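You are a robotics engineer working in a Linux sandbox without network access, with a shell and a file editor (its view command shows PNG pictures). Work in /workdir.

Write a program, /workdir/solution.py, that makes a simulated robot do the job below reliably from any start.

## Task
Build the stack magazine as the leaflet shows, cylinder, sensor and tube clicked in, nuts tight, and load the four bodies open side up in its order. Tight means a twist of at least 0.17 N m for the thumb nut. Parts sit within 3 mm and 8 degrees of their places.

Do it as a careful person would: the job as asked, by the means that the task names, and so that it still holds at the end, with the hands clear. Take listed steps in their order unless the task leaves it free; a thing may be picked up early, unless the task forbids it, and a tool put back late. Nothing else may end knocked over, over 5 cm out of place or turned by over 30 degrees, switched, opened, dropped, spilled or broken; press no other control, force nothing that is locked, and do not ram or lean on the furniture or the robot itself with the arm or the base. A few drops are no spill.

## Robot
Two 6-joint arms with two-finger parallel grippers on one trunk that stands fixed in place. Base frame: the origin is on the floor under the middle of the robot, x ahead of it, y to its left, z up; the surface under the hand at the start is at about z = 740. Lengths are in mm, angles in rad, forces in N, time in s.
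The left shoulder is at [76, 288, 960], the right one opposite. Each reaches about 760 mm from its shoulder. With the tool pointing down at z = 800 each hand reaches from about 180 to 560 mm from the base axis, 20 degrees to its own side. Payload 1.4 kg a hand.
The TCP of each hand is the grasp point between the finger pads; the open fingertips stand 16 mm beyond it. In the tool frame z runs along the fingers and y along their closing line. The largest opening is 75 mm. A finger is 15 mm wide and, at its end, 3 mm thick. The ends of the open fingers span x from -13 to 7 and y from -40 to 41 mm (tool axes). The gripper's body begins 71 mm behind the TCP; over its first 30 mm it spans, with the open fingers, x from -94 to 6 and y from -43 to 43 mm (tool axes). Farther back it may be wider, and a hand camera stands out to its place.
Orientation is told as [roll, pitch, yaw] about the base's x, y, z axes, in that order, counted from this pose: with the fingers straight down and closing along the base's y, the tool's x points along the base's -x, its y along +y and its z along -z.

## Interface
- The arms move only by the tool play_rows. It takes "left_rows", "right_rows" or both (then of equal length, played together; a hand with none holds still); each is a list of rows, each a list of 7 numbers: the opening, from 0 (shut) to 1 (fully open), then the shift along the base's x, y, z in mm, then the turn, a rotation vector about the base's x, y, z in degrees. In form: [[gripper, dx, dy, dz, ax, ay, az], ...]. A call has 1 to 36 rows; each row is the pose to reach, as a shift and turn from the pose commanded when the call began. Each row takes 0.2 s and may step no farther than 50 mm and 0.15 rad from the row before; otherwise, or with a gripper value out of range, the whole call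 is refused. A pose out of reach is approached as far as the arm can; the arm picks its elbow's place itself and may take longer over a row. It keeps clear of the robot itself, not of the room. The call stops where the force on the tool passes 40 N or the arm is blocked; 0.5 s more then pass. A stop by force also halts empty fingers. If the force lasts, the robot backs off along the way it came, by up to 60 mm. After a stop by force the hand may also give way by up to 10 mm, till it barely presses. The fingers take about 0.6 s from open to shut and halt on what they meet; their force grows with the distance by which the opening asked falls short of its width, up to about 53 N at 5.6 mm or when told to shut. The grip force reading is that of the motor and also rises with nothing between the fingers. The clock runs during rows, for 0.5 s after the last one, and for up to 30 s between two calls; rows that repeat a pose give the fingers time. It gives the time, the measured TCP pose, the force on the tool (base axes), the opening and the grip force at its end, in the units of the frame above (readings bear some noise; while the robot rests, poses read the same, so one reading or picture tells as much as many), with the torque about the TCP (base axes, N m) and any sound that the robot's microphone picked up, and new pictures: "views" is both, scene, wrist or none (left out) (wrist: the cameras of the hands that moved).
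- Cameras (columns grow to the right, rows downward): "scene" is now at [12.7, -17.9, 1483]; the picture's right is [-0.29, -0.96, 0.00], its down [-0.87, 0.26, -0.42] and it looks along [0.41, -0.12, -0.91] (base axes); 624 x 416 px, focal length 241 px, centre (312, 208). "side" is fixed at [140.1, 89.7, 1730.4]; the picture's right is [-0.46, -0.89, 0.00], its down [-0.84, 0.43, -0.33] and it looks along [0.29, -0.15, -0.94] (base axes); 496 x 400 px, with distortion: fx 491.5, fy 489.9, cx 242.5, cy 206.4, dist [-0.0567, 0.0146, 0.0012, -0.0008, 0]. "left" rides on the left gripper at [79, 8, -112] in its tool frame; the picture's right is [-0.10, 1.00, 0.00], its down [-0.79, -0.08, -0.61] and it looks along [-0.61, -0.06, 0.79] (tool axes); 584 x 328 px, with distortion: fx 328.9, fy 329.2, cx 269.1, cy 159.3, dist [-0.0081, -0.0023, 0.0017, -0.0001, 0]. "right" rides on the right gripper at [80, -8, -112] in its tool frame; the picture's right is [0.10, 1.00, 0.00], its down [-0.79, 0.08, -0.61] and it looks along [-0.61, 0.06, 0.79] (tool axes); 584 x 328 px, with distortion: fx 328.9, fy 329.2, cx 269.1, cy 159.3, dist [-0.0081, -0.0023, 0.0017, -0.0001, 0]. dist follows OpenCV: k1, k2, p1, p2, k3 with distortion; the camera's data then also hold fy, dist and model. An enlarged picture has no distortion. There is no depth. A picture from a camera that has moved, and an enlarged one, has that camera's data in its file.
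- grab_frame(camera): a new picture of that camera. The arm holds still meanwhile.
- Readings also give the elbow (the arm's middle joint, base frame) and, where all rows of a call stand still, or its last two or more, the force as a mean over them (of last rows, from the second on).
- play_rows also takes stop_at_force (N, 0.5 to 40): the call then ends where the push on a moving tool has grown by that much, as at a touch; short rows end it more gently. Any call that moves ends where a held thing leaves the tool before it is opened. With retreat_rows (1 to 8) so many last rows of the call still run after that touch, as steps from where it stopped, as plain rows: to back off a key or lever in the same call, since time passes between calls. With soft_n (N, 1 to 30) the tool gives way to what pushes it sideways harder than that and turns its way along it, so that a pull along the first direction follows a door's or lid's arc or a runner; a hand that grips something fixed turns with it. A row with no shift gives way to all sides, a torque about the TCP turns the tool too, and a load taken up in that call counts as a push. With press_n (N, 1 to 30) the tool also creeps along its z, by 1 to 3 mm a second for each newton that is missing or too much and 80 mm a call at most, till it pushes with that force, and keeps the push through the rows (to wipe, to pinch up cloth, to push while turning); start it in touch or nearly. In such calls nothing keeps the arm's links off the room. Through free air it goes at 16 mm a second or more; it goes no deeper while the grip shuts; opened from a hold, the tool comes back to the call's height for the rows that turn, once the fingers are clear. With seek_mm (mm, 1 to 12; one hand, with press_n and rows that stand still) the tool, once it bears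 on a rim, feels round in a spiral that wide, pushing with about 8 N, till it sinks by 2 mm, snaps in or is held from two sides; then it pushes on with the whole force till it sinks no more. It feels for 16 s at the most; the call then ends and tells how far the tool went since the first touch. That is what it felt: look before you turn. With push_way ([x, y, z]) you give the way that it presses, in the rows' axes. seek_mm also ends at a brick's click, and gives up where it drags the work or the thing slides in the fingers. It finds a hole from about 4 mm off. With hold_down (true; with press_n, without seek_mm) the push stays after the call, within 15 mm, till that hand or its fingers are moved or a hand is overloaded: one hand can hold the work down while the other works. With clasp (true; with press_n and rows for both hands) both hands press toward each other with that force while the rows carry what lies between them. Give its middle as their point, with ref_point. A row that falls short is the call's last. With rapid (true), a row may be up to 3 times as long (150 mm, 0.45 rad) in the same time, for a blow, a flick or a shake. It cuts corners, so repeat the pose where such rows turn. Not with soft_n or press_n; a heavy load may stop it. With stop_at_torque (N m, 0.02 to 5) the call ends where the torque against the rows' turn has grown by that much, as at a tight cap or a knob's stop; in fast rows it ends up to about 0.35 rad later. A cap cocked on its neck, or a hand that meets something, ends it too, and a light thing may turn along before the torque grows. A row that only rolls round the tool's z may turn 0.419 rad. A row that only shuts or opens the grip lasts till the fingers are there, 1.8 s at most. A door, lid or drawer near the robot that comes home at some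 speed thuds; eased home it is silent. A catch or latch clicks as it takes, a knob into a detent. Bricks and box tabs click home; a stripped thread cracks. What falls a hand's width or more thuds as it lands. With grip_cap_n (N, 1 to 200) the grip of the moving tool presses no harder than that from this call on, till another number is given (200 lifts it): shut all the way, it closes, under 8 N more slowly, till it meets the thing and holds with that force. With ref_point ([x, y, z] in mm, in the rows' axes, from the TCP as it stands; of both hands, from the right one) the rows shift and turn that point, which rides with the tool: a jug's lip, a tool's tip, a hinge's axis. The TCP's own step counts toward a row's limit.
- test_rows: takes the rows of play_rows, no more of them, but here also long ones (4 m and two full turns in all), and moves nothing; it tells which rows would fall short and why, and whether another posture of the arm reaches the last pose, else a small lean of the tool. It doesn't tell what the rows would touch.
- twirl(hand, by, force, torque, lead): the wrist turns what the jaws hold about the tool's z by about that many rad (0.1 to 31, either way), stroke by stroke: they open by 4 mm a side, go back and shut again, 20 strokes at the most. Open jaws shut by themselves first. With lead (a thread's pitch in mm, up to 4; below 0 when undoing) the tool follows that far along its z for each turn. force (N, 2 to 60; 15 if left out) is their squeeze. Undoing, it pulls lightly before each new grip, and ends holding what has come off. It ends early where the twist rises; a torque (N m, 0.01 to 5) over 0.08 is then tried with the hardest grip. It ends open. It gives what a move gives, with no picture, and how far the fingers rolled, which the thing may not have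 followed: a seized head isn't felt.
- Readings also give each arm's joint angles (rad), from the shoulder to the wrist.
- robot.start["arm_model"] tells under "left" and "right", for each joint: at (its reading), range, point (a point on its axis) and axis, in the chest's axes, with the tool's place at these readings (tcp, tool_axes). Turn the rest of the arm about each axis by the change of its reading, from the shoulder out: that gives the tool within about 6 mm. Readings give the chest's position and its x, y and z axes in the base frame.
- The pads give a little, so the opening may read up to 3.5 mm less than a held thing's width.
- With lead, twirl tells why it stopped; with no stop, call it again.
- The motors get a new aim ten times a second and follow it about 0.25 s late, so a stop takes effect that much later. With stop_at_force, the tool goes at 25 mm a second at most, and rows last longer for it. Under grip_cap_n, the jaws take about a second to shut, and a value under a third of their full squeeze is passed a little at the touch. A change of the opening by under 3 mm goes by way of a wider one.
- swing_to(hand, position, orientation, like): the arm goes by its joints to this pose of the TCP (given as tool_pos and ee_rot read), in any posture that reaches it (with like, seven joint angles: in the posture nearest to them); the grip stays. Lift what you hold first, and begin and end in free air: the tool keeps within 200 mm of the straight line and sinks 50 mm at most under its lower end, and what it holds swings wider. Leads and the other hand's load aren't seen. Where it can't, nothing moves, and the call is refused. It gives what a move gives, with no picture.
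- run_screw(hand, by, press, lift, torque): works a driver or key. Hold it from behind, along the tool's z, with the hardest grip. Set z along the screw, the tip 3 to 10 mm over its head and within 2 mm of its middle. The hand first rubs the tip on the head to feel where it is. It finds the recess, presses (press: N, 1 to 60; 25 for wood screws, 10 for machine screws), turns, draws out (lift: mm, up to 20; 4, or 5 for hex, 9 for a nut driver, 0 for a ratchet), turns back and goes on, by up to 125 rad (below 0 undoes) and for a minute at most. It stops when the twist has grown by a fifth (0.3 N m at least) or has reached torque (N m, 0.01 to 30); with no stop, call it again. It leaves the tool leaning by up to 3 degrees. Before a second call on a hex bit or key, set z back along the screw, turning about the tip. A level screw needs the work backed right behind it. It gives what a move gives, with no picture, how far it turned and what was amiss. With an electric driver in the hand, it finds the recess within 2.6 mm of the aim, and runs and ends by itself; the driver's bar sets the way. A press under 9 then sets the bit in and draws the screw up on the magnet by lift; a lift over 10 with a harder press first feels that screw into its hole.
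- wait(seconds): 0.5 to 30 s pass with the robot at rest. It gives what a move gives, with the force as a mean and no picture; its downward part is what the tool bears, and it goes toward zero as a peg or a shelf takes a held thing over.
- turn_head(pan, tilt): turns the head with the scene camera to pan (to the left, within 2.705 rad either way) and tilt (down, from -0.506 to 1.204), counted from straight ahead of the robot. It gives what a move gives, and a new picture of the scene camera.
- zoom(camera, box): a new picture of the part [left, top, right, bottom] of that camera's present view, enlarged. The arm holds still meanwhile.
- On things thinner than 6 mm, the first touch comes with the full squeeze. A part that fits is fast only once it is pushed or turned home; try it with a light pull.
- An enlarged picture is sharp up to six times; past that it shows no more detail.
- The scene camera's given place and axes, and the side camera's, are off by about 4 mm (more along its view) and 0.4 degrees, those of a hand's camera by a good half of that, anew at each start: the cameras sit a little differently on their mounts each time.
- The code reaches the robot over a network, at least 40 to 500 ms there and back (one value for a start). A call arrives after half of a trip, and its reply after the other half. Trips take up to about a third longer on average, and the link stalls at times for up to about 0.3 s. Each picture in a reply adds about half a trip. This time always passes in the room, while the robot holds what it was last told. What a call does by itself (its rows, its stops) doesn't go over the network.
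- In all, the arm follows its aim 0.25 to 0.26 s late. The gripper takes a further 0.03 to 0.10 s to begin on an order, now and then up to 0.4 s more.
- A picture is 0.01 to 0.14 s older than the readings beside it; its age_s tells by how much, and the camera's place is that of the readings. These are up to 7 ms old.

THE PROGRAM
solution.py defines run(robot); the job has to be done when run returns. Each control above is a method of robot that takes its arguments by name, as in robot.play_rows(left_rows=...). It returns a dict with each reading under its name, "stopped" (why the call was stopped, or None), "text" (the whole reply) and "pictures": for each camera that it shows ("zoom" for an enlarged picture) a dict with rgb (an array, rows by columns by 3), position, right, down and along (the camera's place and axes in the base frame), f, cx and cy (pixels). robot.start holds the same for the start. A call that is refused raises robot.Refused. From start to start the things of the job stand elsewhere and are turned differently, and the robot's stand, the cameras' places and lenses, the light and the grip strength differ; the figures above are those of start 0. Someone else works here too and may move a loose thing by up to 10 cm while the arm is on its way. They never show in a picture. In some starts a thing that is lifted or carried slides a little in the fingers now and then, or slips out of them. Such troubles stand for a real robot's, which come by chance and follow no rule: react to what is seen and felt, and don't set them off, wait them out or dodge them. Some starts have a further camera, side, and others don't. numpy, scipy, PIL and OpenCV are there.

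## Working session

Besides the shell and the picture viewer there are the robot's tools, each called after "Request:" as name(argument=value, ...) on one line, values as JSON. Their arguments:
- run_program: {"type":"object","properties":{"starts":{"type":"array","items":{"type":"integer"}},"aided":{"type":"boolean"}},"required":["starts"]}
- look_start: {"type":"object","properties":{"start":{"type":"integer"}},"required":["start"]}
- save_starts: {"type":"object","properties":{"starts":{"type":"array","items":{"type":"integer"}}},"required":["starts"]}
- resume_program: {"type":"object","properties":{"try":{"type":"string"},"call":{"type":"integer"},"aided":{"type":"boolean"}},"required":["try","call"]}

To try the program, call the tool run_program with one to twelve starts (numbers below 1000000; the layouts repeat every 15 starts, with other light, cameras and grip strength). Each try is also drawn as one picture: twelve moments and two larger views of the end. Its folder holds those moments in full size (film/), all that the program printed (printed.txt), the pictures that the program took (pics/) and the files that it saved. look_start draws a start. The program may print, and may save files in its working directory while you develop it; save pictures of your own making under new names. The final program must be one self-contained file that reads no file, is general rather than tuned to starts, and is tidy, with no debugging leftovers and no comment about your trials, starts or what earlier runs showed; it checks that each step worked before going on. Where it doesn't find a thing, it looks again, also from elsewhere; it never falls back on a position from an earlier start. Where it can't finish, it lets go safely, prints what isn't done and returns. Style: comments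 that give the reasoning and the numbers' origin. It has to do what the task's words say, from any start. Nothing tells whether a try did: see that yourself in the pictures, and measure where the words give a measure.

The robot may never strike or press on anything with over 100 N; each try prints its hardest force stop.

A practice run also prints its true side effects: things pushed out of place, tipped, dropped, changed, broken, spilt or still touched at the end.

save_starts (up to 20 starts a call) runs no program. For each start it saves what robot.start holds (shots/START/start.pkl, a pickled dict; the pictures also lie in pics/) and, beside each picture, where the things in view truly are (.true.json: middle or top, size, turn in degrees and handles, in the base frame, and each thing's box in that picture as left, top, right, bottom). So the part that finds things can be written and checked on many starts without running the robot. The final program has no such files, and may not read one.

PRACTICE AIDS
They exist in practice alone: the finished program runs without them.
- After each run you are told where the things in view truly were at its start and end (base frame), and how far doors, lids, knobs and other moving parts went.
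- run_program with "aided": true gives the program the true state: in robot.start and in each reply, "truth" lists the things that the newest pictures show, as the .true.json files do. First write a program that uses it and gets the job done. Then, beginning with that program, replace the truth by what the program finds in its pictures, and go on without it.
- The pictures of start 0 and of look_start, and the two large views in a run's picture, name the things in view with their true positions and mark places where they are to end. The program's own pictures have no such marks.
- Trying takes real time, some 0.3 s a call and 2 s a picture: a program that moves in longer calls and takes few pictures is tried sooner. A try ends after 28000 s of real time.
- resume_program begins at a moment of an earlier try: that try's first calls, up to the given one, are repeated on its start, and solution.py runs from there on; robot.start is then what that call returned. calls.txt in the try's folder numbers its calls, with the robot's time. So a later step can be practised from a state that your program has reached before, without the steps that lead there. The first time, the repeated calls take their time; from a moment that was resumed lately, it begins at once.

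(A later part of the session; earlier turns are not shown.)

```bash
cd /workdir && cat src/40_vision.py src/50_arm.py src/60_world.py
```

```text
# ---------------------------------------------------------------------------
# Vision: fit a shape's edges to a picture.
# ---------------------------------------------------------------------------

class View:
    """A picture with its lens, and the camera's place as the robot reads it."""

    def __init__(self, picture):
        self.rgb = np.asarray(picture["rgb"], np.float32)
        self.size = np.array(self.rgb.shape[1::-1])
        self.f = np.array([picture["f"], picture.get("fy", picture["f"])], float)
        self.centre = np.array([picture["cx"], picture["cy"]]) - 0.5  # pixel 0 spans 0 to 1
        self.dist = np.array(picture.get("dist", np.zeros(5)), float)
        axes = np.c_[picture["right"], picture["down"], picture["along"]]
        self.pose = pose(picture["position"], Rotation.from_matrix(axes).as_matrix())

    def project(self, points):
        """Pixels of points that are given in the camera's frame."""
        xy = points[..., :2] / np.maximum(points[..., 2:], 1.0)
        if self.dist.any():
            k1, k2, p1, p2, _ = self.dist
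            x, y = xy[..., 0], xy[..., 1]
            r2 = np.minimum(x * x + y * y, 2.0)  # the polynomial folds back far outside the picture
            gain = 1 + r2 * (k1 + k2 * r2)
            xy = np.stack([x * gain + 2 * p1 * x * y + p2 * (r2 + 2 * x * x),
                           y * gain + 2 * p2 * x * y + p1 * (r2 + 2 * y * y)], -1)
        return xy * self.f + self.centre

    def rays(self, pixels):
        """The directions in which pixels look, but for the slight distortion."""
        return unit(np.insert((pixels - self.centre) / self.f, 2, 1.0, -1))

    def inside(self, pixels, margin=0.0):
        return ((pixels >= margin) & (pixels <= self.size - 1 - margin)).all(-1)

    def sample(self, pixels):
        pixels = pixels.astype(np.float32)
        return cv2.remap(self.rgb, pixels[..., 0], pixels[..., 1], cv2.INTER_LINEAR,
                         borderMode=cv2.BORDER_REPLICATE)


class Probes:
    """The edge points of a shape that a view should show, and what lies to either side of each."""

    def __init__(self, view, shape, place, others=(), reach=0.0):
        self.view = view
        local, tangents = shape.edges(inv(place)[:3, 3])
        points = apply(place, local)
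        pixels = view.project(points)
        index = np.flatnonzero(view.inside(pixels, 3) & (points[:, 2] > 30))
        points, pixels, tangents = points[index], pixels[index], tangents[index] @ place[:3, :3].T
        along = view.project(points + 0.1 * tangents) - pixels
        scale = view.f[0] / points[:, 2]  # pixels to the mm
        stretch = np.linalg.norm(along, axis=1) / (0.1 * scale)
        normals = unit(along)[:, ::-1] * [1, -1]
        # Rays 1.2 pixels (0.25 mm at least) to either side tell which materials meet at the edge.
        aside = np.c_[normals, np.zeros(len(index))] * np.maximum(0.25, 1.2 / scale)[:, None]
        rays = unit(np.concatenate([points, points - aside, points + aside]))
        depth, faces, stuff = (a.reshape(3, len(index), *a.shape[1:])
                               for a in cast(others if shape.clear else [(shape, place), *others], rays))
        distance = np.linalg.norm(points, axis=1)
        keep = (depth[0] > distance - 0.3) & (stretch > 0.3)
        keep &= (depth[1:] > distance - 4 - 3 / scale).all(0)
        same = stuff[1] == stuff[2]
        crease = same & ((faces[1] * faces[2]).sum(1) < 0.8) & ~np.isin(stuff[1], (TABLE, BLACK, FINGER))
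        contrast = PALETTE[stuff[2]] - PALETTE[stuff[1]]
        strength = np.linalg.norm(contrast, axis=1)
        signed = strength > np.where((stuff[1:] == METAL).any(0), 0.7, 0.25)
        dim = np.isin(stuff[1:], (BLACK, FINGER)).all(0)
        # Creases are rounded and metal has highlights, so outlines of known contrast count most.
        # Where a wall meets a floor, its shadow smears the edge.
        weight = np.where(signed, 1.0, np.where(same, 0.25, 0.35))
        corner = ~same & (depth[1:] < distance + 1.5 + 3 / scale).all(0)
        weight *= np.where(corner & ((faces[1] * faces[2]).sum(1) < 0.8), 0.4, 1.0)
        if shape.clear:
            covered = shape.solids[0].hit(inv(place)[:3, 3], rays @ place[:3, :3])[0].reshape(3, -1) < np.inf
            keep &= (covered[1] != covered[2]) & same
            signed, weight = np.ones_like(keep), np.ones(len(keep))
            contrast = np.outer(np.where(covered[2], 1, -1), (-1, 0, 1))
        else:
            keep &= (~same | crease) & ~dim
        if others:
            # The outline of a thing in front (a finger, mostly) would be taken for the edge.
            wide = np.c_[normals, np.zeros(len(index))] * np.maximum(0.8, min(reach, 6) / scale)[:, None]
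            front = cast(others, unit(np.concatenate([points - wide, points + wide])))[0]
            keep &= front.reshape(2, -1).min(0) > distance - 8
        self.local = local[index[keep]]
        self.pixels, self.normals, self.scale = pixels[keep], normals[keep], scale[keep]
        # A clear wall makes light ground darker and dark ground lighter, but both a little bluer.
        self.signed, self.contrast = signed[keep], unit(contrast[keep]) * (4 if shape.clear else 1)
        self.weight = (weight * np.minimum(1.0, stretch))[keep]

    def __len__(self):
        return len(self.local)

    def extend(self, more, offset):
        """Takes in the probes of another shape, which has the pose offset in this one's frame."""
        more.local = apply(offset, more.local)
        for name in ("local", "pixels", "normals", "scale", "signed", "contrast", "weight"):
            setattr(self, name, np.concatenate([getattr(self, name), getattr(more, name)]))

    def respond(self, reach, blur=1.0):
        """The edge's strength (grey levels a pixel) at each whole offset along the normals."""
        pad = int(3 * blur + 1)
        offsets = np.arange(-reach - pad, reach + pad + 1.0)
        pixels = self.pixels[:, None] + offsets[:, None] * self.normals[:, None]
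        along = (self.normals[:, ::-1] * [1, -1])[:, None]
        profile = sum(self.view.sample(pixels + k * along) for k in (-1.2, 0, 1.2)) / 3
        slope = ndimage.gaussian_filter1d(profile, blur, axis=1, order=1)[:, pad:-pad]
        size = np.linalg.norm(slope, axis=2)
        expected = np.einsum("nkc,nc->nk", slope, self.contrast)
        return np.where(self.signed[:, None], np.clip(expected, 0, size), size)

    def scan(self, reach):
        """Finds each probe's candidate edges, to a fraction of a pixel."""
        s = self.respond(reach)
        left, mid, right = s[:, :-2], s[:, 1:-1], s[:, 2:]
        peak = (mid > left) & (mid >= right) & (mid > 2.5)  # about three times the grain
        fraction = 0.5 * (left - right) / np.minimum(left - 2 * mid + right, -1e-6)
        self.offsets = np.arange(1.0 - reach, reach) + np.where(peak, fraction, 0)
        self.peaks = np.where(peak, mid, 0)

    def misses(self, pixels, width):
        """How far the best edge lies from these pixels along the normals, and its strength."""
        gaps = self.offsets - ((pixels - self.pixels) * self.normals).sum(1)[:, None]
        best = (self.peaks ** 0.7 * np.exp(-0.5 * (gaps / np.reshape(width, (-1, 1))) ** 2)).argmax(1)
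        rows = np.arange(len(best))
        return gaps[rows, best], self.peaks[rows, best]

    def slopes(self, place):
        """How each probe moves along its normal with a small step of the shape in its own frame."""
        points = apply(place, self.local)
        n = self.normals * self.view.f
        push = np.c_[n, -(n * points[:, :2]).sum(1) / points[:, 2]] / points[:, 2:]
        push = push @ place[:3, :3]
        return np.c_[push, np.cross(self.local, push)]


def best_shift(view, probes, reach):
    """The shift in the picture, up to reach pixels, that lays the probes on the most edges."""
    stride = max(1.5, reach / 22)
    smooth = cv2.GaussianBlur(view.rgb, (0, 0), 0.8 * stride)
    slope = np.stack([cv2.Sobel(smooth, -1, 1, 0), cv2.Sobel(smooth, -1, 0, 1)], -1) * stride / 8
    steps = np.arange(-round(reach / stride), round(reach / stride) + 1) * stride
    shifts = np.stack(np.meshgrid(steps, steps), -1).reshape(-1, 2)
    score = np.zeros(len(shifts))
    chosen = np.arange(0, len(probes), max(1, len(probes) // 250))
    for k in chosen:
        at = np.rint(probes.pixels[k] + shifts).astype(int)
        seen = view.inside(at)
        across = slope[at[seen, 1], at[seen, 0]] @ probes.normals[k]
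        s = across @ probes.contrast[k] if probes.signed[k] else np.linalg.norm(across, axis=1)
        score[seen] += probes.weight[k] * np.tanh(s / 20)  # a strong edge counts no more than a fair one
    return shifts[score.argmax()], score.max() / probes.weight[chosen].sum()


class Fit:
    """A shape's pose in the camera's frame, fitted to a view.

    guess and cov are the prior: a pose, and the covariance of a small step in the shape's frame.
    joined lists shapes that are fast to it and their poses in its frame; others(place) lists what
    else is in sight. support is the share of the edges that was found.
    """

    def __init__(self, view, shape, guess, cov, others=lambda place: [], joined=()):
        self.view, self.shape, self.guess, self.others, self.joined = view, shape, guess, others, joined
        self.prior = np.linalg.inv(cov)
        self.place, self.information, self.support = guess, np.zeros((6, 6)), 0.0

    def probes(self, place, reach=0.0):
        items = [(shape, place @ offset) for shape, offset in self.joined]
        probes = Probes(self.view, self.shape, place, items + self.others(place), reach)
        for k, (_, offset) in enumerate(self.joined):
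            rest = [(self.shape, place), *items[:k], *items[k + 1:], *self.others(place)]
            probes.extend(Probes(self.view, *items[k], rest, reach), offset)
        return probes

    def solve(self, slopes, gaps, weights):
        offset = pose_step(inv(self.guess) @ self.place)
        self.information = slopes.T @ (slopes * weights[:, None])
        step = np.linalg.solve(self.information + self.prior,
                               slopes.T @ (gaps * weights) - self.prior @ offset)
        self.place = self.place @ step_pose(step)

    def search(self, reach, turns=((0, 0, 0),)):
        """Moves the shape as far as reach pixels across the view, and by one of these turns, to its best match."""
        starts = [self.guess @ pose(axes=rot(turn)) for turn in turns]
        found = [(*best_shift(self.view, probes, reach), probes, start)
                 for probes, start in zip(map(self.probes, starts), starts) if len(probes) >= 8]
        if found:
            shift, _, probes, self.place = max(found, key=lambda match: match[1])
            for _ in range(2):
                moved = self.view.project(apply(self.place, probes.local)) - probes.pixels
                self.solve(probes.slopes(self.place), ((shift - moved) * probes.normals).sum(1),
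                           np.full(len(probes), 4.0 / len(probes)))
        return self

    def refine(self, widths):
        """Draws the shape onto the edges that lie within each of these widths (mm) in turn."""
        for width in widths:
            probes = self.probes(self.place, 4)
            if len(probes) < 8:
                self.support = 0.0
                break
            probes.scan(int(min(40, 2.5 * width * np.median(probes.scale) + 3)))
            band = np.maximum(width * probes.scale, 0.8)
            # An edge is good to about 0.3 pixels, the model to 0.15 mm; six neighbours share their errors.
            variance = 6 * (0.3 ** 2 + (max(0.15, 0.3 * width) * probes.scale) ** 2)
            for _ in range(3):
                gaps, strength = probes.misses(self.view.project(apply(self.place, probes.local)), band)
                trust = strength / (strength + 6) / (1 + (gaps / (0.7 * band)) ** 2) ** 2
                self.solve(probes.slopes(self.place), gaps, probes.weight * trust / variance)
            found = (strength > 0) & (np.abs(gaps) < np.maximum(0.6 * probes.scale, 1.0))
            self.support = float(np.average(found, weights=probes.weight ** 2))
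        return self

    @property
    def cov(self):
        return np.linalg.inv(self.information + self.prior)


# ---------------------------------------------------------------------------
# The arm's kinematics. The lengths come from robot.start["arm_model"].
# ---------------------------------------------------------------------------

HANDS = ("left", "right")
SHOULDERS = {"left": np.array([60.0, 300.0, 960.0]), "right": np.array([60.0, -300.0, 960.0])}
# Here the hands hide next to none of the table from the head, and keep off the wall on the left.
PARKS = {"left": pose((230, 315, 980), DOWN), "right": pose((200, -400, 980), rot(-35 * DEG * EZ) @ DOWN)}
UPPER_ARM, FOREARM, WRIST_LINK, SHOULDER_OUT = 264.0, 252.25, 74.0, 20.0
FOREARM_BEND = 0.2402  # the forearm's line against its joint's zero
WRIST_IN_TOOL = np.array([-44.0, 0.0, -166.3])  # where the last two axes cross
# Swing, shoulder, elbow, pitch, sway, roll. The elbow's lower end is where the arm is stretched.
JOINT_LOW = np.array([-2.5, -1.536, FOREARM_BEND, -1.536, -1.536, -2.059])
JOINT_HIGH = np.array([2.5, 2.059, 3.054, 1.536, 1.536, 2.059])


def posture(hand, tools):
    """Joint angles, points on the joints' axes and those axes, for one tool pose or many."""
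    tools = np.asarray(tools)
    x, z = tools[..., :3, 0], tools[..., :3, 2]
    wrist = tools[..., :3, 3] + tools[..., :3, :3] @ WRIST_IN_TOOL
    foot = np.broadcast_to(SHOULDERS[hand], wrist.shape)
    out = unit((wrist - foot) * [1, 1, 0])
    across = np.cross(EZ, out)
    sway = np.arcsin(np.clip((z * across).sum(-1), -1, 1))
    link = unit(z - across * np.sin(sway)[..., None])
    sway_axis = np.cross(across, link)
    roll = np.arctan2((np.cross(sway_axis, x) * z).sum(-1), (sway_axis * x).sum(-1))
    shoulder, pitch_point = foot + SHOULDER_OUT * out, wrist - WRIST_LINK * link
    far, high = ((pitch_point - shoulder) * out).sum(-1), (pitch_point - shoulder)[..., 2]
    cos = (far ** 2 + high ** 2 - UPPER_ARM ** 2 - FOREARM ** 2) / (2 * UPPER_ARM * FOREARM)
    bend = np.arccos(np.clip(cos, -1, 1))
    lift = np.arctan2(far, high) - np.arctan2(FOREARM * np.sin(bend), UPPER_ARM + FOREARM * np.cos(bend))
    elbow = shoulder + UPPER_ARM * (np.sin(lift)[..., None] * out + np.cos(lift)[..., None] * EZ)
    pitch = wrap(np.arctan2((link * out).sum(-1), link[..., 2]) - lift - bend - FOREARM_BEND)
    angles = np.stack([np.arctan2(out[..., 1], out[..., 0]), lift,
                       bend + FOREARM_BEND - np.maximum(cos - 1, 0), pitch, sway, roll], -1)
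    points = np.stack([foot, shoulder, elbow, pitch_point, wrist, wrist], -2)
    axes = np.stack([np.broadcast_to(EZ, out.shape), across, across, across, sway_axis, z], -2)
    return angles, points, axes


def bend(tool, points, axes, turns):
    """The tool's pose after the joints have turned by so much."""
    for point, axis, turn in zip(points[::-1], axes[::-1], turns[::-1]):
        turning = rot(turn * axis)
        tool = pose(point - turning @ point, turning) @ tool
    return tool


# ---------------------------------------------------------------------------
# The hand, in the tool's frame.
# ---------------------------------------------------------------------------

FULL_OPENING = 75.0
# A finger's cross sections, fitted to its outline in the hand's pictures: z, the x of its far
# edge, and its thickness. The edge on the camera's side is straight.
FINGER_SECTIONS = ((15.4, -4.7, 2.7), (6.7, -13.5, 4.35), (-10.8, -25.5, 7.35),
                   (-47.5, -54.8, 22.7), (-52.0, -75.0, 28.0))
FINGER_EDGE = 5.9


def hand_shape(opening):
    s = Shape(1.5)
    s.box((-104, 3), (-70, 70), (-85, -59), "finger")
    s.points, s.tangents = s.points[:0], s.tangents[:0]  # the palm only hides things
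    for way in (-1, 1):
        pad = way * opening / 2
        rings = [np.array([(FINGER_EDGE, pad, z), (x, pad, z), (x, pad + way * thick, z),
                           (FINGER_EDGE, pad + way * thick, z)]) for z, x, thick in FINGER_SECTIONS]
        for lower, upper in zip(rings, rings[1:]):
            s.loft(lower, upper, "finger")
    return s


def hand_points(opening):
    """Points that hem in the hand: on the fingertips, on the fingers' roots, and on the rest."""
    def fingers(heights, spacing):
        points = []
        for z in heights:
            far = np.interp(-z, (-16, -7, 11, 44, 58), (-7, -15, -28, -60, -104))
            thick = np.interp(-z, (-16, -7, 11, 52), (3, 4.4, 7.4, 28))
            points += itertools.product(np.linspace(far, 7, int((7 - far) / spacing) + 2),
                                        np.outer((-1, 1), (opening / 2, opening / 2 + thick)).flat, [z])
        return np.array(points)

    palm = list(itertools.product(np.linspace(-104, 8, 7), np.linspace(-68, 68, 8), [-58]))
    camera = list(itertools.product((70, 86, 102), (-24, 0, 24), (-102, -130)))
    wrist = [(-44, 0, z) + radius * spokes(EZ, 20) for z, radius in ((-145, 60), (-160, 85), (-230, 85))]
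    return fingers(range(16, -12, -3), 4), fingers(range(-17, -53, -7), 8), np.vstack([palm, camera, *wrist])


def trunk_room(hand, tools):
    """How far the hand's corners are from where the robot would refuse to go: from the plate that
    it stands on, the arm's own foot and the head's mast. The sizes were felt out with test_rows."""
    corners = [(0, -40, 10), (0, 40, 10), *itertools.product((-95, 0), (-45, 45), [-70]), (95, 0, -115), WRIST_IN_TOOL]
    x, y, z = np.moveaxis(apply(tools, corners), -1, 0)
    foot = np.hypot(x - SHOULDERS[hand][0], y - SHOULDERS[hand][1])
    return np.minimum(np.maximum(x - 190, z - 910), np.minimum(foot - 75, np.hypot(x, y) - 100)).min(-1)


# ---------------------------------------------------------------------------
# What is known of the room.
# ---------------------------------------------------------------------------

TABLE_Z = 740.0


class Trouble(Exception):
    """A step didn't work. The job looks at the table anew and tries it again."""


class Belief:
    """A Kalman filter over the things' places and the errors of the arms and the head."""

    def __init__(self):
        self.mean, self.cov = np.zeros(0), np.zeros((0, 0))

    def add(self, deviations):
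        """Makes room for further unknowns and gives their numbers."""
        block = len(self.mean) + np.arange(len(deviations))
        self.mean, self.cov = np.pad(self.mean, (0, len(block))), np.pad(self.cov, (0, len(block)))
        self.fade(block, 0, deviations)
        return block

    def fade(self, block, kept, deviations):
        """Keeps that share of what is known of some unknowns, and adds fresh doubt."""
        self.mean[block] *= kept
        self.cov[block] *= kept
        self.cov[:, block] *= kept
        self.cov[block, block] += np.square(deviations)

    def absorb(self, slopes, expected, found, miss):
        """Takes in a fit whose covariance shrank from expected to found. miss() tells how far
        the fit lies from the belief; repeating the step makes up for the large turns."""
        gain = self.cov @ slopes.T @ np.linalg.inv(expected)
        left = miss() - slopes @ gain @ miss()
        for k in range(3):
            self.mean += gain @ (miss() - left * (k > 0))
        self.cov -= gain @ (expected - found) @ gain.T


class Thing:
    """A thing that lies on the table in the attitude rest, or sits at seat in the frame of host."""

    def __init__(self, belief, name):
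        self.belief, self.name, self.kind, self.shape = belief, name, KINDS[name], KINDS[name].shape
        self.block = belief.add(np.zeros(3))  # x, y, yaw
        self.host = self.seat = None
        self.rest, self.lost = pose(), True
        self.suspect = False  # it has given trouble, so it may have tumbled

    def lay(self, place, shift, turn):
        """Notes a new place on the table, good to that shift and turn."""
        self.host = self.seat = None
        self.lost = False
        self.rest = pose((0, 0, place[2, 3]), place[:3, :3])
        self.belief.fade(self.block, 0, (shift, shift, turn))
        self.belief.mean[self.block[:2]] = place[:2, 3]

    def doubt(self, shift, turn):
        self.belief.fade((self.host or self).block, 1, (shift, shift, turn))

    @property
    def place(self):
        if self.host:
            return self.host.place @ self.seat
        x, y, yaw = self.belief.mean[self.block]
        return flat_pose(x, y, 0, yaw) @ self.rest

    @property
    def corners(self):
        return apply(self.place, self.shape.corners)

    def slopes(self):
        """How the thing moves in the room with each of the belief's unknowns."""
        if self.host:
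            return self.host.slopes()
        out = np.zeros((6, len(self.belief.mean)))
        out[:, self.block] = adjoint(pose((*self.belief.mean[self.block[:2]], 0)))[:, [0, 1, 5]]
        return out


class Relief:
    """A map, in mm squares, of how high things stand. What is free in it can be reached from above."""

    ORIGIN, SIZE = np.array([150, -600]), (800, 1150)
    # Room to spare (beside, beneath) for the fingertips, the fingers' roots and the rest of the hand.
    MARGINS = ((2, 1.5), (6, 4), (14, 8))

    def __init__(self, items):
        self.top = np.full(self.SIZE, TABLE_Z, np.float32)
        hulls = [apply(place, solid.corners) for shape, place in items for solid in shape.solids]
        for corners in sorted(hulls, key=lambda corners: corners[:, 2].max()):
            cells = np.rint(outline_of(corners) - self.ORIGIN).astype(np.int32)
            cv2.fillConvexPoly(self.top, cells[:, ::-1].copy(), float(corners[:, 2].max()))

    def layers(self):
        discs = (cv2.getStructuringElement(cv2.MORPH_ELLIPSE, (2 * side + 1,) * 2) for side, _ in self.MARGINS)
        return [cv2.dilate(self.top, disc) + beneath for disc, (_, beneath) in zip(discs, self.MARGINS)]

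    def distances(self):
        return cv2.distanceTransform(np.uint8(self.top <= TABLE_Z), cv2.DIST_L2, 5)

    def look_up(self, layer, points):
        cells = np.clip(np.rint(points[..., :2] - self.ORIGIN).astype(int), 0, np.subtract(self.SIZE, 1))
        return layer[cells[..., 0], cells[..., 1]]

    def distance(self, points):
        """How far each point lies beside the nearest thing."""
        return self.look_up(self.distances, points)

    def clearance(self, tools, groups):
        """How far the tool could sink from each pose; groups has its points for each margin."""
        room = []
        for layer, points in zip(self.layers, groups):
            if len(points):
                points = apply(tools, points)
                room.append((points[..., 2] - self.look_up(layer, points)).min(-1))
        return np.min(room, 0)
```

```bash
cd /workdir && cat src/70_robot.py src/75_cell.py
```

```text
# ---------------------------------------------------------------------------
# The robot: cameras that measure, and arms that go where the belief says they truly are.
# ---------------------------------------------------------------------------

class Camera:
    """A camera whose true place differs from its reading by unknowns of the belief."""

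    def __init__(self, cell, name):
        self.cell, self.name, self.belief = cell, name, cell.belief
        self.view = View(cell.robot.start["pictures"][name])  # the newest whole picture

    def frame(self):
        self.view = View(self.cell.robot.grab_frame(camera=self.name)["pictures"][self.name])
        return self.view

    def close_up(self, points, margin):
        """An enlarged picture of these points in the camera's frame, and margin mm round them."""
        pixels = self.view.project(points) + 0.5
        size = self.view.size
        span = np.ptp(pixels, axis=0) + 2 * margin * self.view.f / points[:, 2].mean()
        span = size * np.clip((span / size).max(), 1 / 6, 1)  # past six times there is no more detail
        corner = np.clip((pixels.min(0) + pixels.max(0) - span) / 2, 0, size - span)
        box = [float(v) for v in (*corner, *(corner + span))]
        return View(self.cell.robot.zoom(camera=self.name, box=box)["pictures"]["zoom"])

    def fit(self, view, thing, loose=spread(0.15, 0.1 * DEG), doubt=None):
        """Fits a thing where the belief expects it; loose is how far it may be off besides.
        It is sought within doubt mm, or as far off and as much turned as the belief allows."""
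        eye, eye_slopes = self.eye(view)
        guess, back = inv(eye) @ thing.place, inv(thing.place)
        slopes = adjoint(back) @ (thing.slopes() - eye_slopes)
        cov = slopes @ self.belief.cov @ slopes.T + loose
        joined = [seat.part for seat in self.cell.seats if seat.done and seat.part.host is thing]
        others = [(shape, back @ place) for shape, place in self.cell.items([thing, *joined], (eye[:3, 3], thing))]
        fit = Fit(view, thing.shape, guess, cov, lambda place: [(shape, place @ p) for shape, p in others] + self.own_items(),
                  [(part.shape, part.seat) for part in joined])
        fit.slopes, fit.expected, fit.thing = slopes, cov, thing
        up, step = back[:3, 2], 6 / thing.kind.radius  # a step turns the thing's ends by 6 mm
        steps = 0 if doubt else min(round(2.5 * np.sqrt(up @ cov[3:, 3:] @ up) / step), 9)
        doubt = doubt or 3 * np.sqrt(np.linalg.eigvalsh(cov[:3, :3]).max()) + 2
        fit.search(doubt * view.f[0] / max(guess[2, 3], 60), np.outer(np.arange(-steps, steps + 1) * step, up))
        return fit.refine([width for width in (4, 2.5, 1.5, 0.8, 0.4) if width < max(2, doubt / 3)])

    def believe(self, fit):
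        def miss():
            return pose_step(inv(fit.thing.place) @ self.eye(fit.view)[0] @ fit.place)

        self.belief.absorb(fit.slopes, fit.expected, fit.cov, miss)


class Head(Camera):
    def __init__(self, cell):
        super().__init__(cell, "scene")
        self.block = self.belief.add((4, 4, 7, 0.4 * DEG, 0.4 * DEG, 0.4 * DEG))  # as the task tells

    def eye(self, view):
        """The camera's true pose, and how it moves in the room with each unknown."""
        eye = view.pose @ step_pose(self.belief.mean[self.block])
        slopes = np.zeros((6, len(self.belief.mean)))
        slopes[:, self.block] = adjoint(eye)
        return eye, slopes

    def own_items(self):
        return []

    def mosaic(self, pan):
        """The table and the leaflet in one large picture, put together from nine enlarged ones."""
        robot = self.cell.robot
        self.view = View(robot.turn_head(pan=pan, tilt=0.9)["pictures"]["scene"])
        self.belief.fade(self.block, 1, [1.5] * 3 + [0.15 * DEG] * 3)  # the neck doesn't repeat exactly
        tile = self.view.size / 4
        nearest = self.view.project(apply(inv(self.view.pose), (200, 0, TABLE_Z)))
        corner = np.clip(np.rint(nearest - tile * (1.5, 3)), 0, tile)
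        tiles = [[robot.zoom(camera="scene", box=(np.tile(corner + tile * (i, j), 2) + (0, 0, *tile)).tolist())
                  ["pictures"]["zoom"] for i in range(3)] for j in range(3)]
        return View({**tiles[0][0], "rgb": np.vstack([np.hstack([t["rgb"] for t in row]) for row in tiles])})


class Arm(Camera):
    """An arm with its hand and camera.

    Its readings miss the truth by up to 6 degrees. A zero error and a slight gain error in each
    joint and a shift of its foot explain that but for a rest of about 0.8 mm and 0.15 degrees,
    which is new after each move (backlash, mostly) and four times as large while it presses.
    """

    MIDDLE = np.array([0, 0.6, 1.4, 1.0, 0, 0])  # a usual posture, from which the gain errors count
    REST = np.array([0.8, 0.8, 0.6, 0.15 * DEG, 0.15 * DEG, 0.15 * DEG])

    def __init__(self, cell, hand):
        super().__init__(cell, hand)
        self.zeros, self.gains, self.foot, self.rest = map(
            self.belief.add, ([2 * DEG] * 6, [0.008] * 6, [8.0] * 3, self.REST))
        self.take(cell.robot.start)
        start, model = cell.robot.start, cell.robot.start["arm_model"][hand]
        tool = (pose(start["chest position"], np.transpose(start["chest axes"]))
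                @ pose(model["tcp"], np.transpose(model["tool_axes"])))
        self.given_mount = self.mount = step_pose(pose_step(inv(tool) @ self.view.pose))
        self.opening = FULL_OPENING  # as ordered
        self.held = None  # the thing in the fingers
        self.taken = self.grip = None  # its pose in the tool's frame: as taken, and as last seen
        self.clicked = self.calibrated = False
        self.errand, self.mishaps = PARKS[hand], []  # where it last went, and where that ended in trouble

    def take(self, reply):
        self.reply = reply
        axes = Rotation.from_euler("xyz", reply[self.name + "_ee_rot"]).as_matrix() @ DOWN
        self.reading = pose(reply[self.name + "_tool_pos"], axes)
        self.width = reply[self.name + "_gripper_width"]

    def true(self, reading):
        angles, points, axes = posture(self.name, reading)
        mean = self.belief.mean
        tool = bend(reading, points, axes, mean[self.zeros] + mean[self.gains] * (angles - self.MIDDLE))
        return shifted(tool, mean[self.foot]) @ step_pose(mean[self.rest])

    def reading_for(self, tool):
        reading = tool
        for _ in range(4):
            reading = reading @ inv(self.true(reading)) @ tool
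        return reading

    @property
    def tool(self):
        return self.true(self.reading)

    def eye(self, view):
        """The camera's true pose, and how it moves in the room with each unknown."""
        reading = view.pose @ inv(self.given_mount)
        tool = self.true(reading)
        angles = posture(self.name, reading)[0]
        _, points, axes = posture(self.name, shifted(tool, -self.belief.mean[self.foot]))
        slopes = np.zeros((6, len(self.belief.mean)))
        slopes[:, self.zeros] = np.c_[np.cross(points + self.belief.mean[self.foot], axes), axes].T
        slopes[:, self.gains] = slopes[:, self.zeros] * (angles - self.MIDDLE)
        slopes[:3, self.foot] = np.eye(3)
        slopes[:, self.rest] = adjoint(tool)
        return tool @ self.mount, slopes

    def own_items(self, held=True):
        items = [(cached_hand(round(self.width)), inv(self.mount))]
        if held and self.held:
            items.append((self.held.shape, inv(self.mount) @ self.grip))
        return items

    def find_fingers(self):
        """Measures where the camera sits on the hand, by the outline of the open fingers."""
        cov = adjoint(self.given_mount) @ spread((2, 2, 3), 0.25 * DEG) @ adjoint(self.given_mount).T
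        fit = Fit(self.view, hand_shape(FULL_OPENING), inv(self.given_mount), cov)
        fit.search(20).refine([2, 1, 0.6, 0.4])
        if fit.support > 0.65:
            self.mount = inv(fit.place)
        return fit.support > 0.65

    def look_at_held(self, view, doubt):
        """Measures how the held thing lies in the fingers. The pads centre it and square it."""
        cov = spread(np.multiply((1, 0.3, 1), doubt), np.multiply((0.5, 1.5, 0.5), doubt * DEG))
        cov = adjoint(inv(self.taken)) @ cov @ adjoint(inv(self.taken)).T
        fit = Fit(view, self.held.shape, inv(self.mount) @ self.taken, cov, lambda _: self.own_items(False))
        return fit.search((2 + 2 * doubt) * view.f[0] / 140).refine([1.5, 0.8, 0.4, 0.25])

    def slack(self, tools):
        """How far (rad) the tightest joint is from its end; below zero the pose is out of reach.
        Each 2 mm of room beside the robot's own body count as 0.01 rad."""
        tools = np.array(tools)
        tools[..., :3, 3] -= self.belief.mean[self.foot]
        angles = posture(self.name, tools)[0]
        bent = angles[..., 2] - FOREARM_BEND
        angles = angles - self.belief.mean[self.zeros]
        room = np.minimum(angles - JOINT_LOW, JOINT_HIGH - angles).min(-1)
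        # The last of the stretching gains little reach, so it counts less.
        room = np.minimum(room, 0.4 * np.minimum(bent, angles[..., 2] - FOREARM_BEND))
        return np.minimum(room, 0.05 + trunk_room(self.name, tools) / 200)

    def dislike(self, tools):
        """A cost for poses like those at which something went wrong, so that a new try differs."""
        cost = np.zeros(np.shape(tools)[:-2])
        for mishap in self.mishaps:
            far = ((tools - mishap)[..., :2, 3] ** 2).sum(-1) / 50 ** 2
            turned = ((tools - mishap)[..., :3, :3] ** 2).sum((-1, -2)) / 0.5 ** 2
            cost += np.exp(-far - turned)
        return cost

    def call(self, control, **arguments):
        reply = getattr(self.cell.robot, control)(**arguments)
        for arm in self.cell.arms:
            arm.take(reply)
        self.belief.fade(self.rest, 0, self.REST)
        self.clicked |= "snap" in reply.get("heard", "")
        if self.name in reply.get("pictures", {}):
            self.view = View(reply["pictures"][self.name])
            self.reading = self.view.pose @ inv(self.given_mount)  # steadier than the tool's own reading
        return reply

    def play(self, steps, **options):
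        """Plays rows, each a shift and a rotation vector."""
        rows = [[float(v) for v in (self.opening / FULL_OPENING, *step[:3], *step[3:] / DEG)] for step in steps]
        return self.call("play_rows", **{self.name + "_rows": rows}, **options)

    def play_poses(self, readings, origin, **options):
        """Goes from the reading origin through the others."""
        reply = self.play([row_to(origin, reading) for reading in readings], **options)
        if reply["stopped"] or norm((self.reading - readings[-1])[:3, 3]) > 20:
            raise Trouble(f"the {self.name} arm was held up ({reply['stopped'] or 'short of its goal'})")

    def follow(self, path, pace=30.0, look=False, **options):
        """Moves along true poses at up to pace mm a row, easing in and out."""
        path = [self.reading] + [self.reading_for(tool) for tool in path]
        steps = [pose_step(inv(a) @ b) for a, b in zip(path, path[1:])]
        # Rows may turn by 0.15 rad, so 0.1 rad counts as much as 30 mm.
        marks = np.cumsum([0] + [max(norm(s[:3]), 300 * norm(s[3:]), 1e-3) for s in steps])
        count = int(np.ceil(marks[-1] / pace)) + 2 * (marks[-1] > 10)
        speeds = np.minimum(np.minimum(np.arange(count) + 1, count - np.arange(count)), 3)
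        poses = []
        for mark in np.cumsum(speeds) / speeds.sum() * marks[-1]:
            k = min(np.searchsorted(marks, mark), len(steps))
            poses.append(between(path[k - 1], path[k], (mark - marks[k - 1]) / (marks[k] - marks[k - 1])))
        origin, most = path[0], min(int(840 / pace), 35)  # rows in one call, for under half a turn
        while poses:
            batch, poses = poses[:most], poses[most:]
            if poses or not look:
                self.play_poses(batch, origin, **options)
            else:  # one more row lets it come to rest for the picture
                self.play_poses(batch + batch[-1:], origin, views="wrist", **options)
            origin = batch[-1]

    def settle(self, tool):
        """Comes down on a pose from 9 mm above it, and takes a picture.

        A joint sticks till its aim is about 2 mm off at the tool. A shrinking circle leaves every
        joint in the middle of that band, so the arm ends within about 0.4 mm of its usual miss.
        """
        heights = np.r_[5, np.linspace(9, 7, 8), 5.5, 4, 2.5, 1.3, 0.4, 0]
        radii = np.r_[1.5, np.linspace(3, 0, 8), np.zeros(6)]
        way = radii[:, None] * np.resize(spokes(EZ, 5), (len(radii), 3)) + np.outer(heights, EZ)
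        self.play_poses([self.reading_for(shifted(tool, step)) for step in way], self.reading, views="wrist")

    def press(self, force, seconds):
        """Pushes straight down and takes a picture."""
        way = unit((self.reading_for(shifted(self.tool, -5 * EZ)) - self.reading)[:3, 3])
        self.play(np.zeros((round(seconds / 0.2), 6)), press_n=force, push_way=way.tolist(), views="wrist")
        self.belief.fade(self.rest, 0, 4 * self.REST)

    def open(self, opening, **options):
        self.opening = min(opening, FULL_OPENING)
        return self.play(np.zeros((2, 6)), **options)

    def raised(self, tool, height, least=0.04):
        """The pose that much higher, drawn back toward the shoulder if the reach is too short."""
        tool = shifted(tool, height * EZ)
        back = unit((SHOULDERS[self.name] - tool[:3, 3]) * [1, 1, 0])
        options = [shifted(tool, back * k) for k in range(0, 200, 5)]
        slack = self.slack(options)
        return options[np.argmax(slack >= min(least, slack.max()))]

    def vantage(self, point, roll, height):
        """A pose above a point, or as near to that as the arm gets, with the hand rolled so far."""
        out = unit((point - SHOULDERS[self.name]) * [1, 1, 0])
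        axes = rot(np.arctan2(out[1], out[0]) * EZ) @ rot(-15 * DEG * EY) @ rot(roll * EZ) @ DOWN
        return self.raised(pose(point - 10 * out, axes), height, 0.15)

    def sweep(self, a, b):
        """Poses from a to b with all joints turning evenly, so that each of them is in reach."""
        a, b = self.reading_for(a), self.reading_for(b)
        angles, points, axes = posture(self.name, a)
        turns = posture(self.name, b)[0] - angles
        shares = np.linspace(0, 1, int(np.abs(turns).max() / 0.06) + 2)
        return [self.true(bend(a, points, axes, share * turns)) for share in shares[:-1]] + [self.true(b)]

    def travel(self, goal, **options):
        """Goes up, across and down to goal, by the lowest way that is well clear of everything.
        The other arm makes room first."""
        for other in self.cell.arms:
            if other is not self and goal is not PARKS[self.name]:
                other.park()
        self.errand = goal
        relief = self.cell.relief(without=self.held)
        points = np.vstack(cached_points(round(max(self.opening, self.width))))
        if self.held:
            points = np.r_[points, apply(self.grip, self.held.shape.corners)]
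        groups = ((), (), points)
        ends = self.tool, goal
        lifts = [np.clip(8 - relief.clearance(end, groups), 0, 250) for end in ends]
        tops = [end[2, 3] + lift for end, lift in zip(ends, lifts)]
        for level in range(int(min(tops)), 1100, 15):
            a, b = (self.raised(end, max(top, level) - end[2, 3]) for end, top in zip(ends, tops))
            across = self.sweep(a, b)
            trunk = trunk_room(self.name, across)
            if relief.clearance(across, groups).min() > 3 and trunk.min() > min(0, trunk[0], trunk[-1]) - 3:
                return self.follow(across + [goal], **options)
        raise Trouble(f"the {self.name} arm finds no free way")

    def park(self):
        if gap(self.tool, PARKS[self.name])[0] > 50:
            self.travel(PARKS[self.name])

    def viewpoint(self, eyes, target):
        """The handiest pose that puts the camera at one of these eyes (the first are the best) with
        the target above the fingers in its picture, and what that costs."""
        angles = itertools.product(range(0, 360, 15), range(-20, 41, 10), range(-30, 31, 15))
        axes = Rotation.from_euler("ZYX", list(angles), degrees=True).as_matrix() @ DOWN
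        tools = np.tile(np.eye(4), (len(eyes), len(axes), 1, 1))
        tools[..., :3, :3], tools[..., :3, 3] = axes, eyes[:, None] - axes @ self.mount[:3, 3]
        points = np.einsum("ei,aij->eaj", target - eyes, axes @ self.mount[:3, :3])
        share = self.view.project(points) / self.view.size
        good = (np.abs(share - (0.47, 0.24)) < (0.3, 0.1)).all(-1) & (self.slack(tools) > 0.1)
        if good.any():
            good[good] = self.cell.relief().clearance(tools[good], ((), (), np.vstack(cached_points(FULL_OPENING)))) > 0
        costs = np.linalg.norm(tools - self.tool, axis=-2) @ (1, 0, 1, 0.01) + np.linspace(0, 1, len(eyes))[:, None]
        costs += 3 * self.dislike(tools)
        best = np.unravel_index(np.where(good, costs, np.inf).argmin(), good.shape)
        return tools[best], costs[best] if good.any() else np.inf


def row_to(origin, goal):
    return np.r_[goal[:3, 3] - origin[:3, 3], rotvec(goal @ inv(origin))]


@functools.lru_cache(None)
def cached_hand(opening):
    return hand_shape(opening)


@functools.lru_cache(None)
def cached_points(opening):
    return hand_points(opening)


class Cell:
    """The robot and all that it knows of its table."""

    def __init__(self, robot):
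        self.robot, self.belief = robot, Belief()
        self.head = Head(self)
        self.arms = [Arm(self, hand) for hand in HANDS]
        self.things, self.seats = [], []
        self.base = self.table_front = self.wall = None
        self.fixtures = []  # shapes and poses of what must not be touched

    def loose(self, name=None):
        """The parts (of that name) that are still to be fitted."""
        return [t for t in self.things if t is not self.base and not (t.host or t.lost) and name in (None, t.name)]

    def parts_of(self, thing):
        """The shapes of a thing and of all that is fitted to it, with their poses in its frame."""
        return [(thing.shape, pose())] + [(t.shape, t.seat) for t in self.things if t.host is thing]

    def items(self, without=(), near=None):
        """Shapes and poses of the things that aren't held; with near = (eye, thing), only of
        those that may hide that thing or show right behind it."""
        held = [arm.held for arm in self.arms]
        things = [t for t in self.things if t not in without and t not in held and not (t.host or t).lost]
        if near:
            eye, target = near[0], near[1].place[:3, 3]
            line = target + np.outer(np.linspace(-0.1, 0.2, 7), eye - target)
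            things = [t for t in things if np.linalg.norm((line - t.place[:3, 3])[:, :2], axis=1).min()
                      < t.kind.radius + near[1].kind.radius + 10]
        return [(t.shape, t.place) for t in things]

    def relief(self, without=None):
        return Relief(self.items([without]) + self.fixtures)
```

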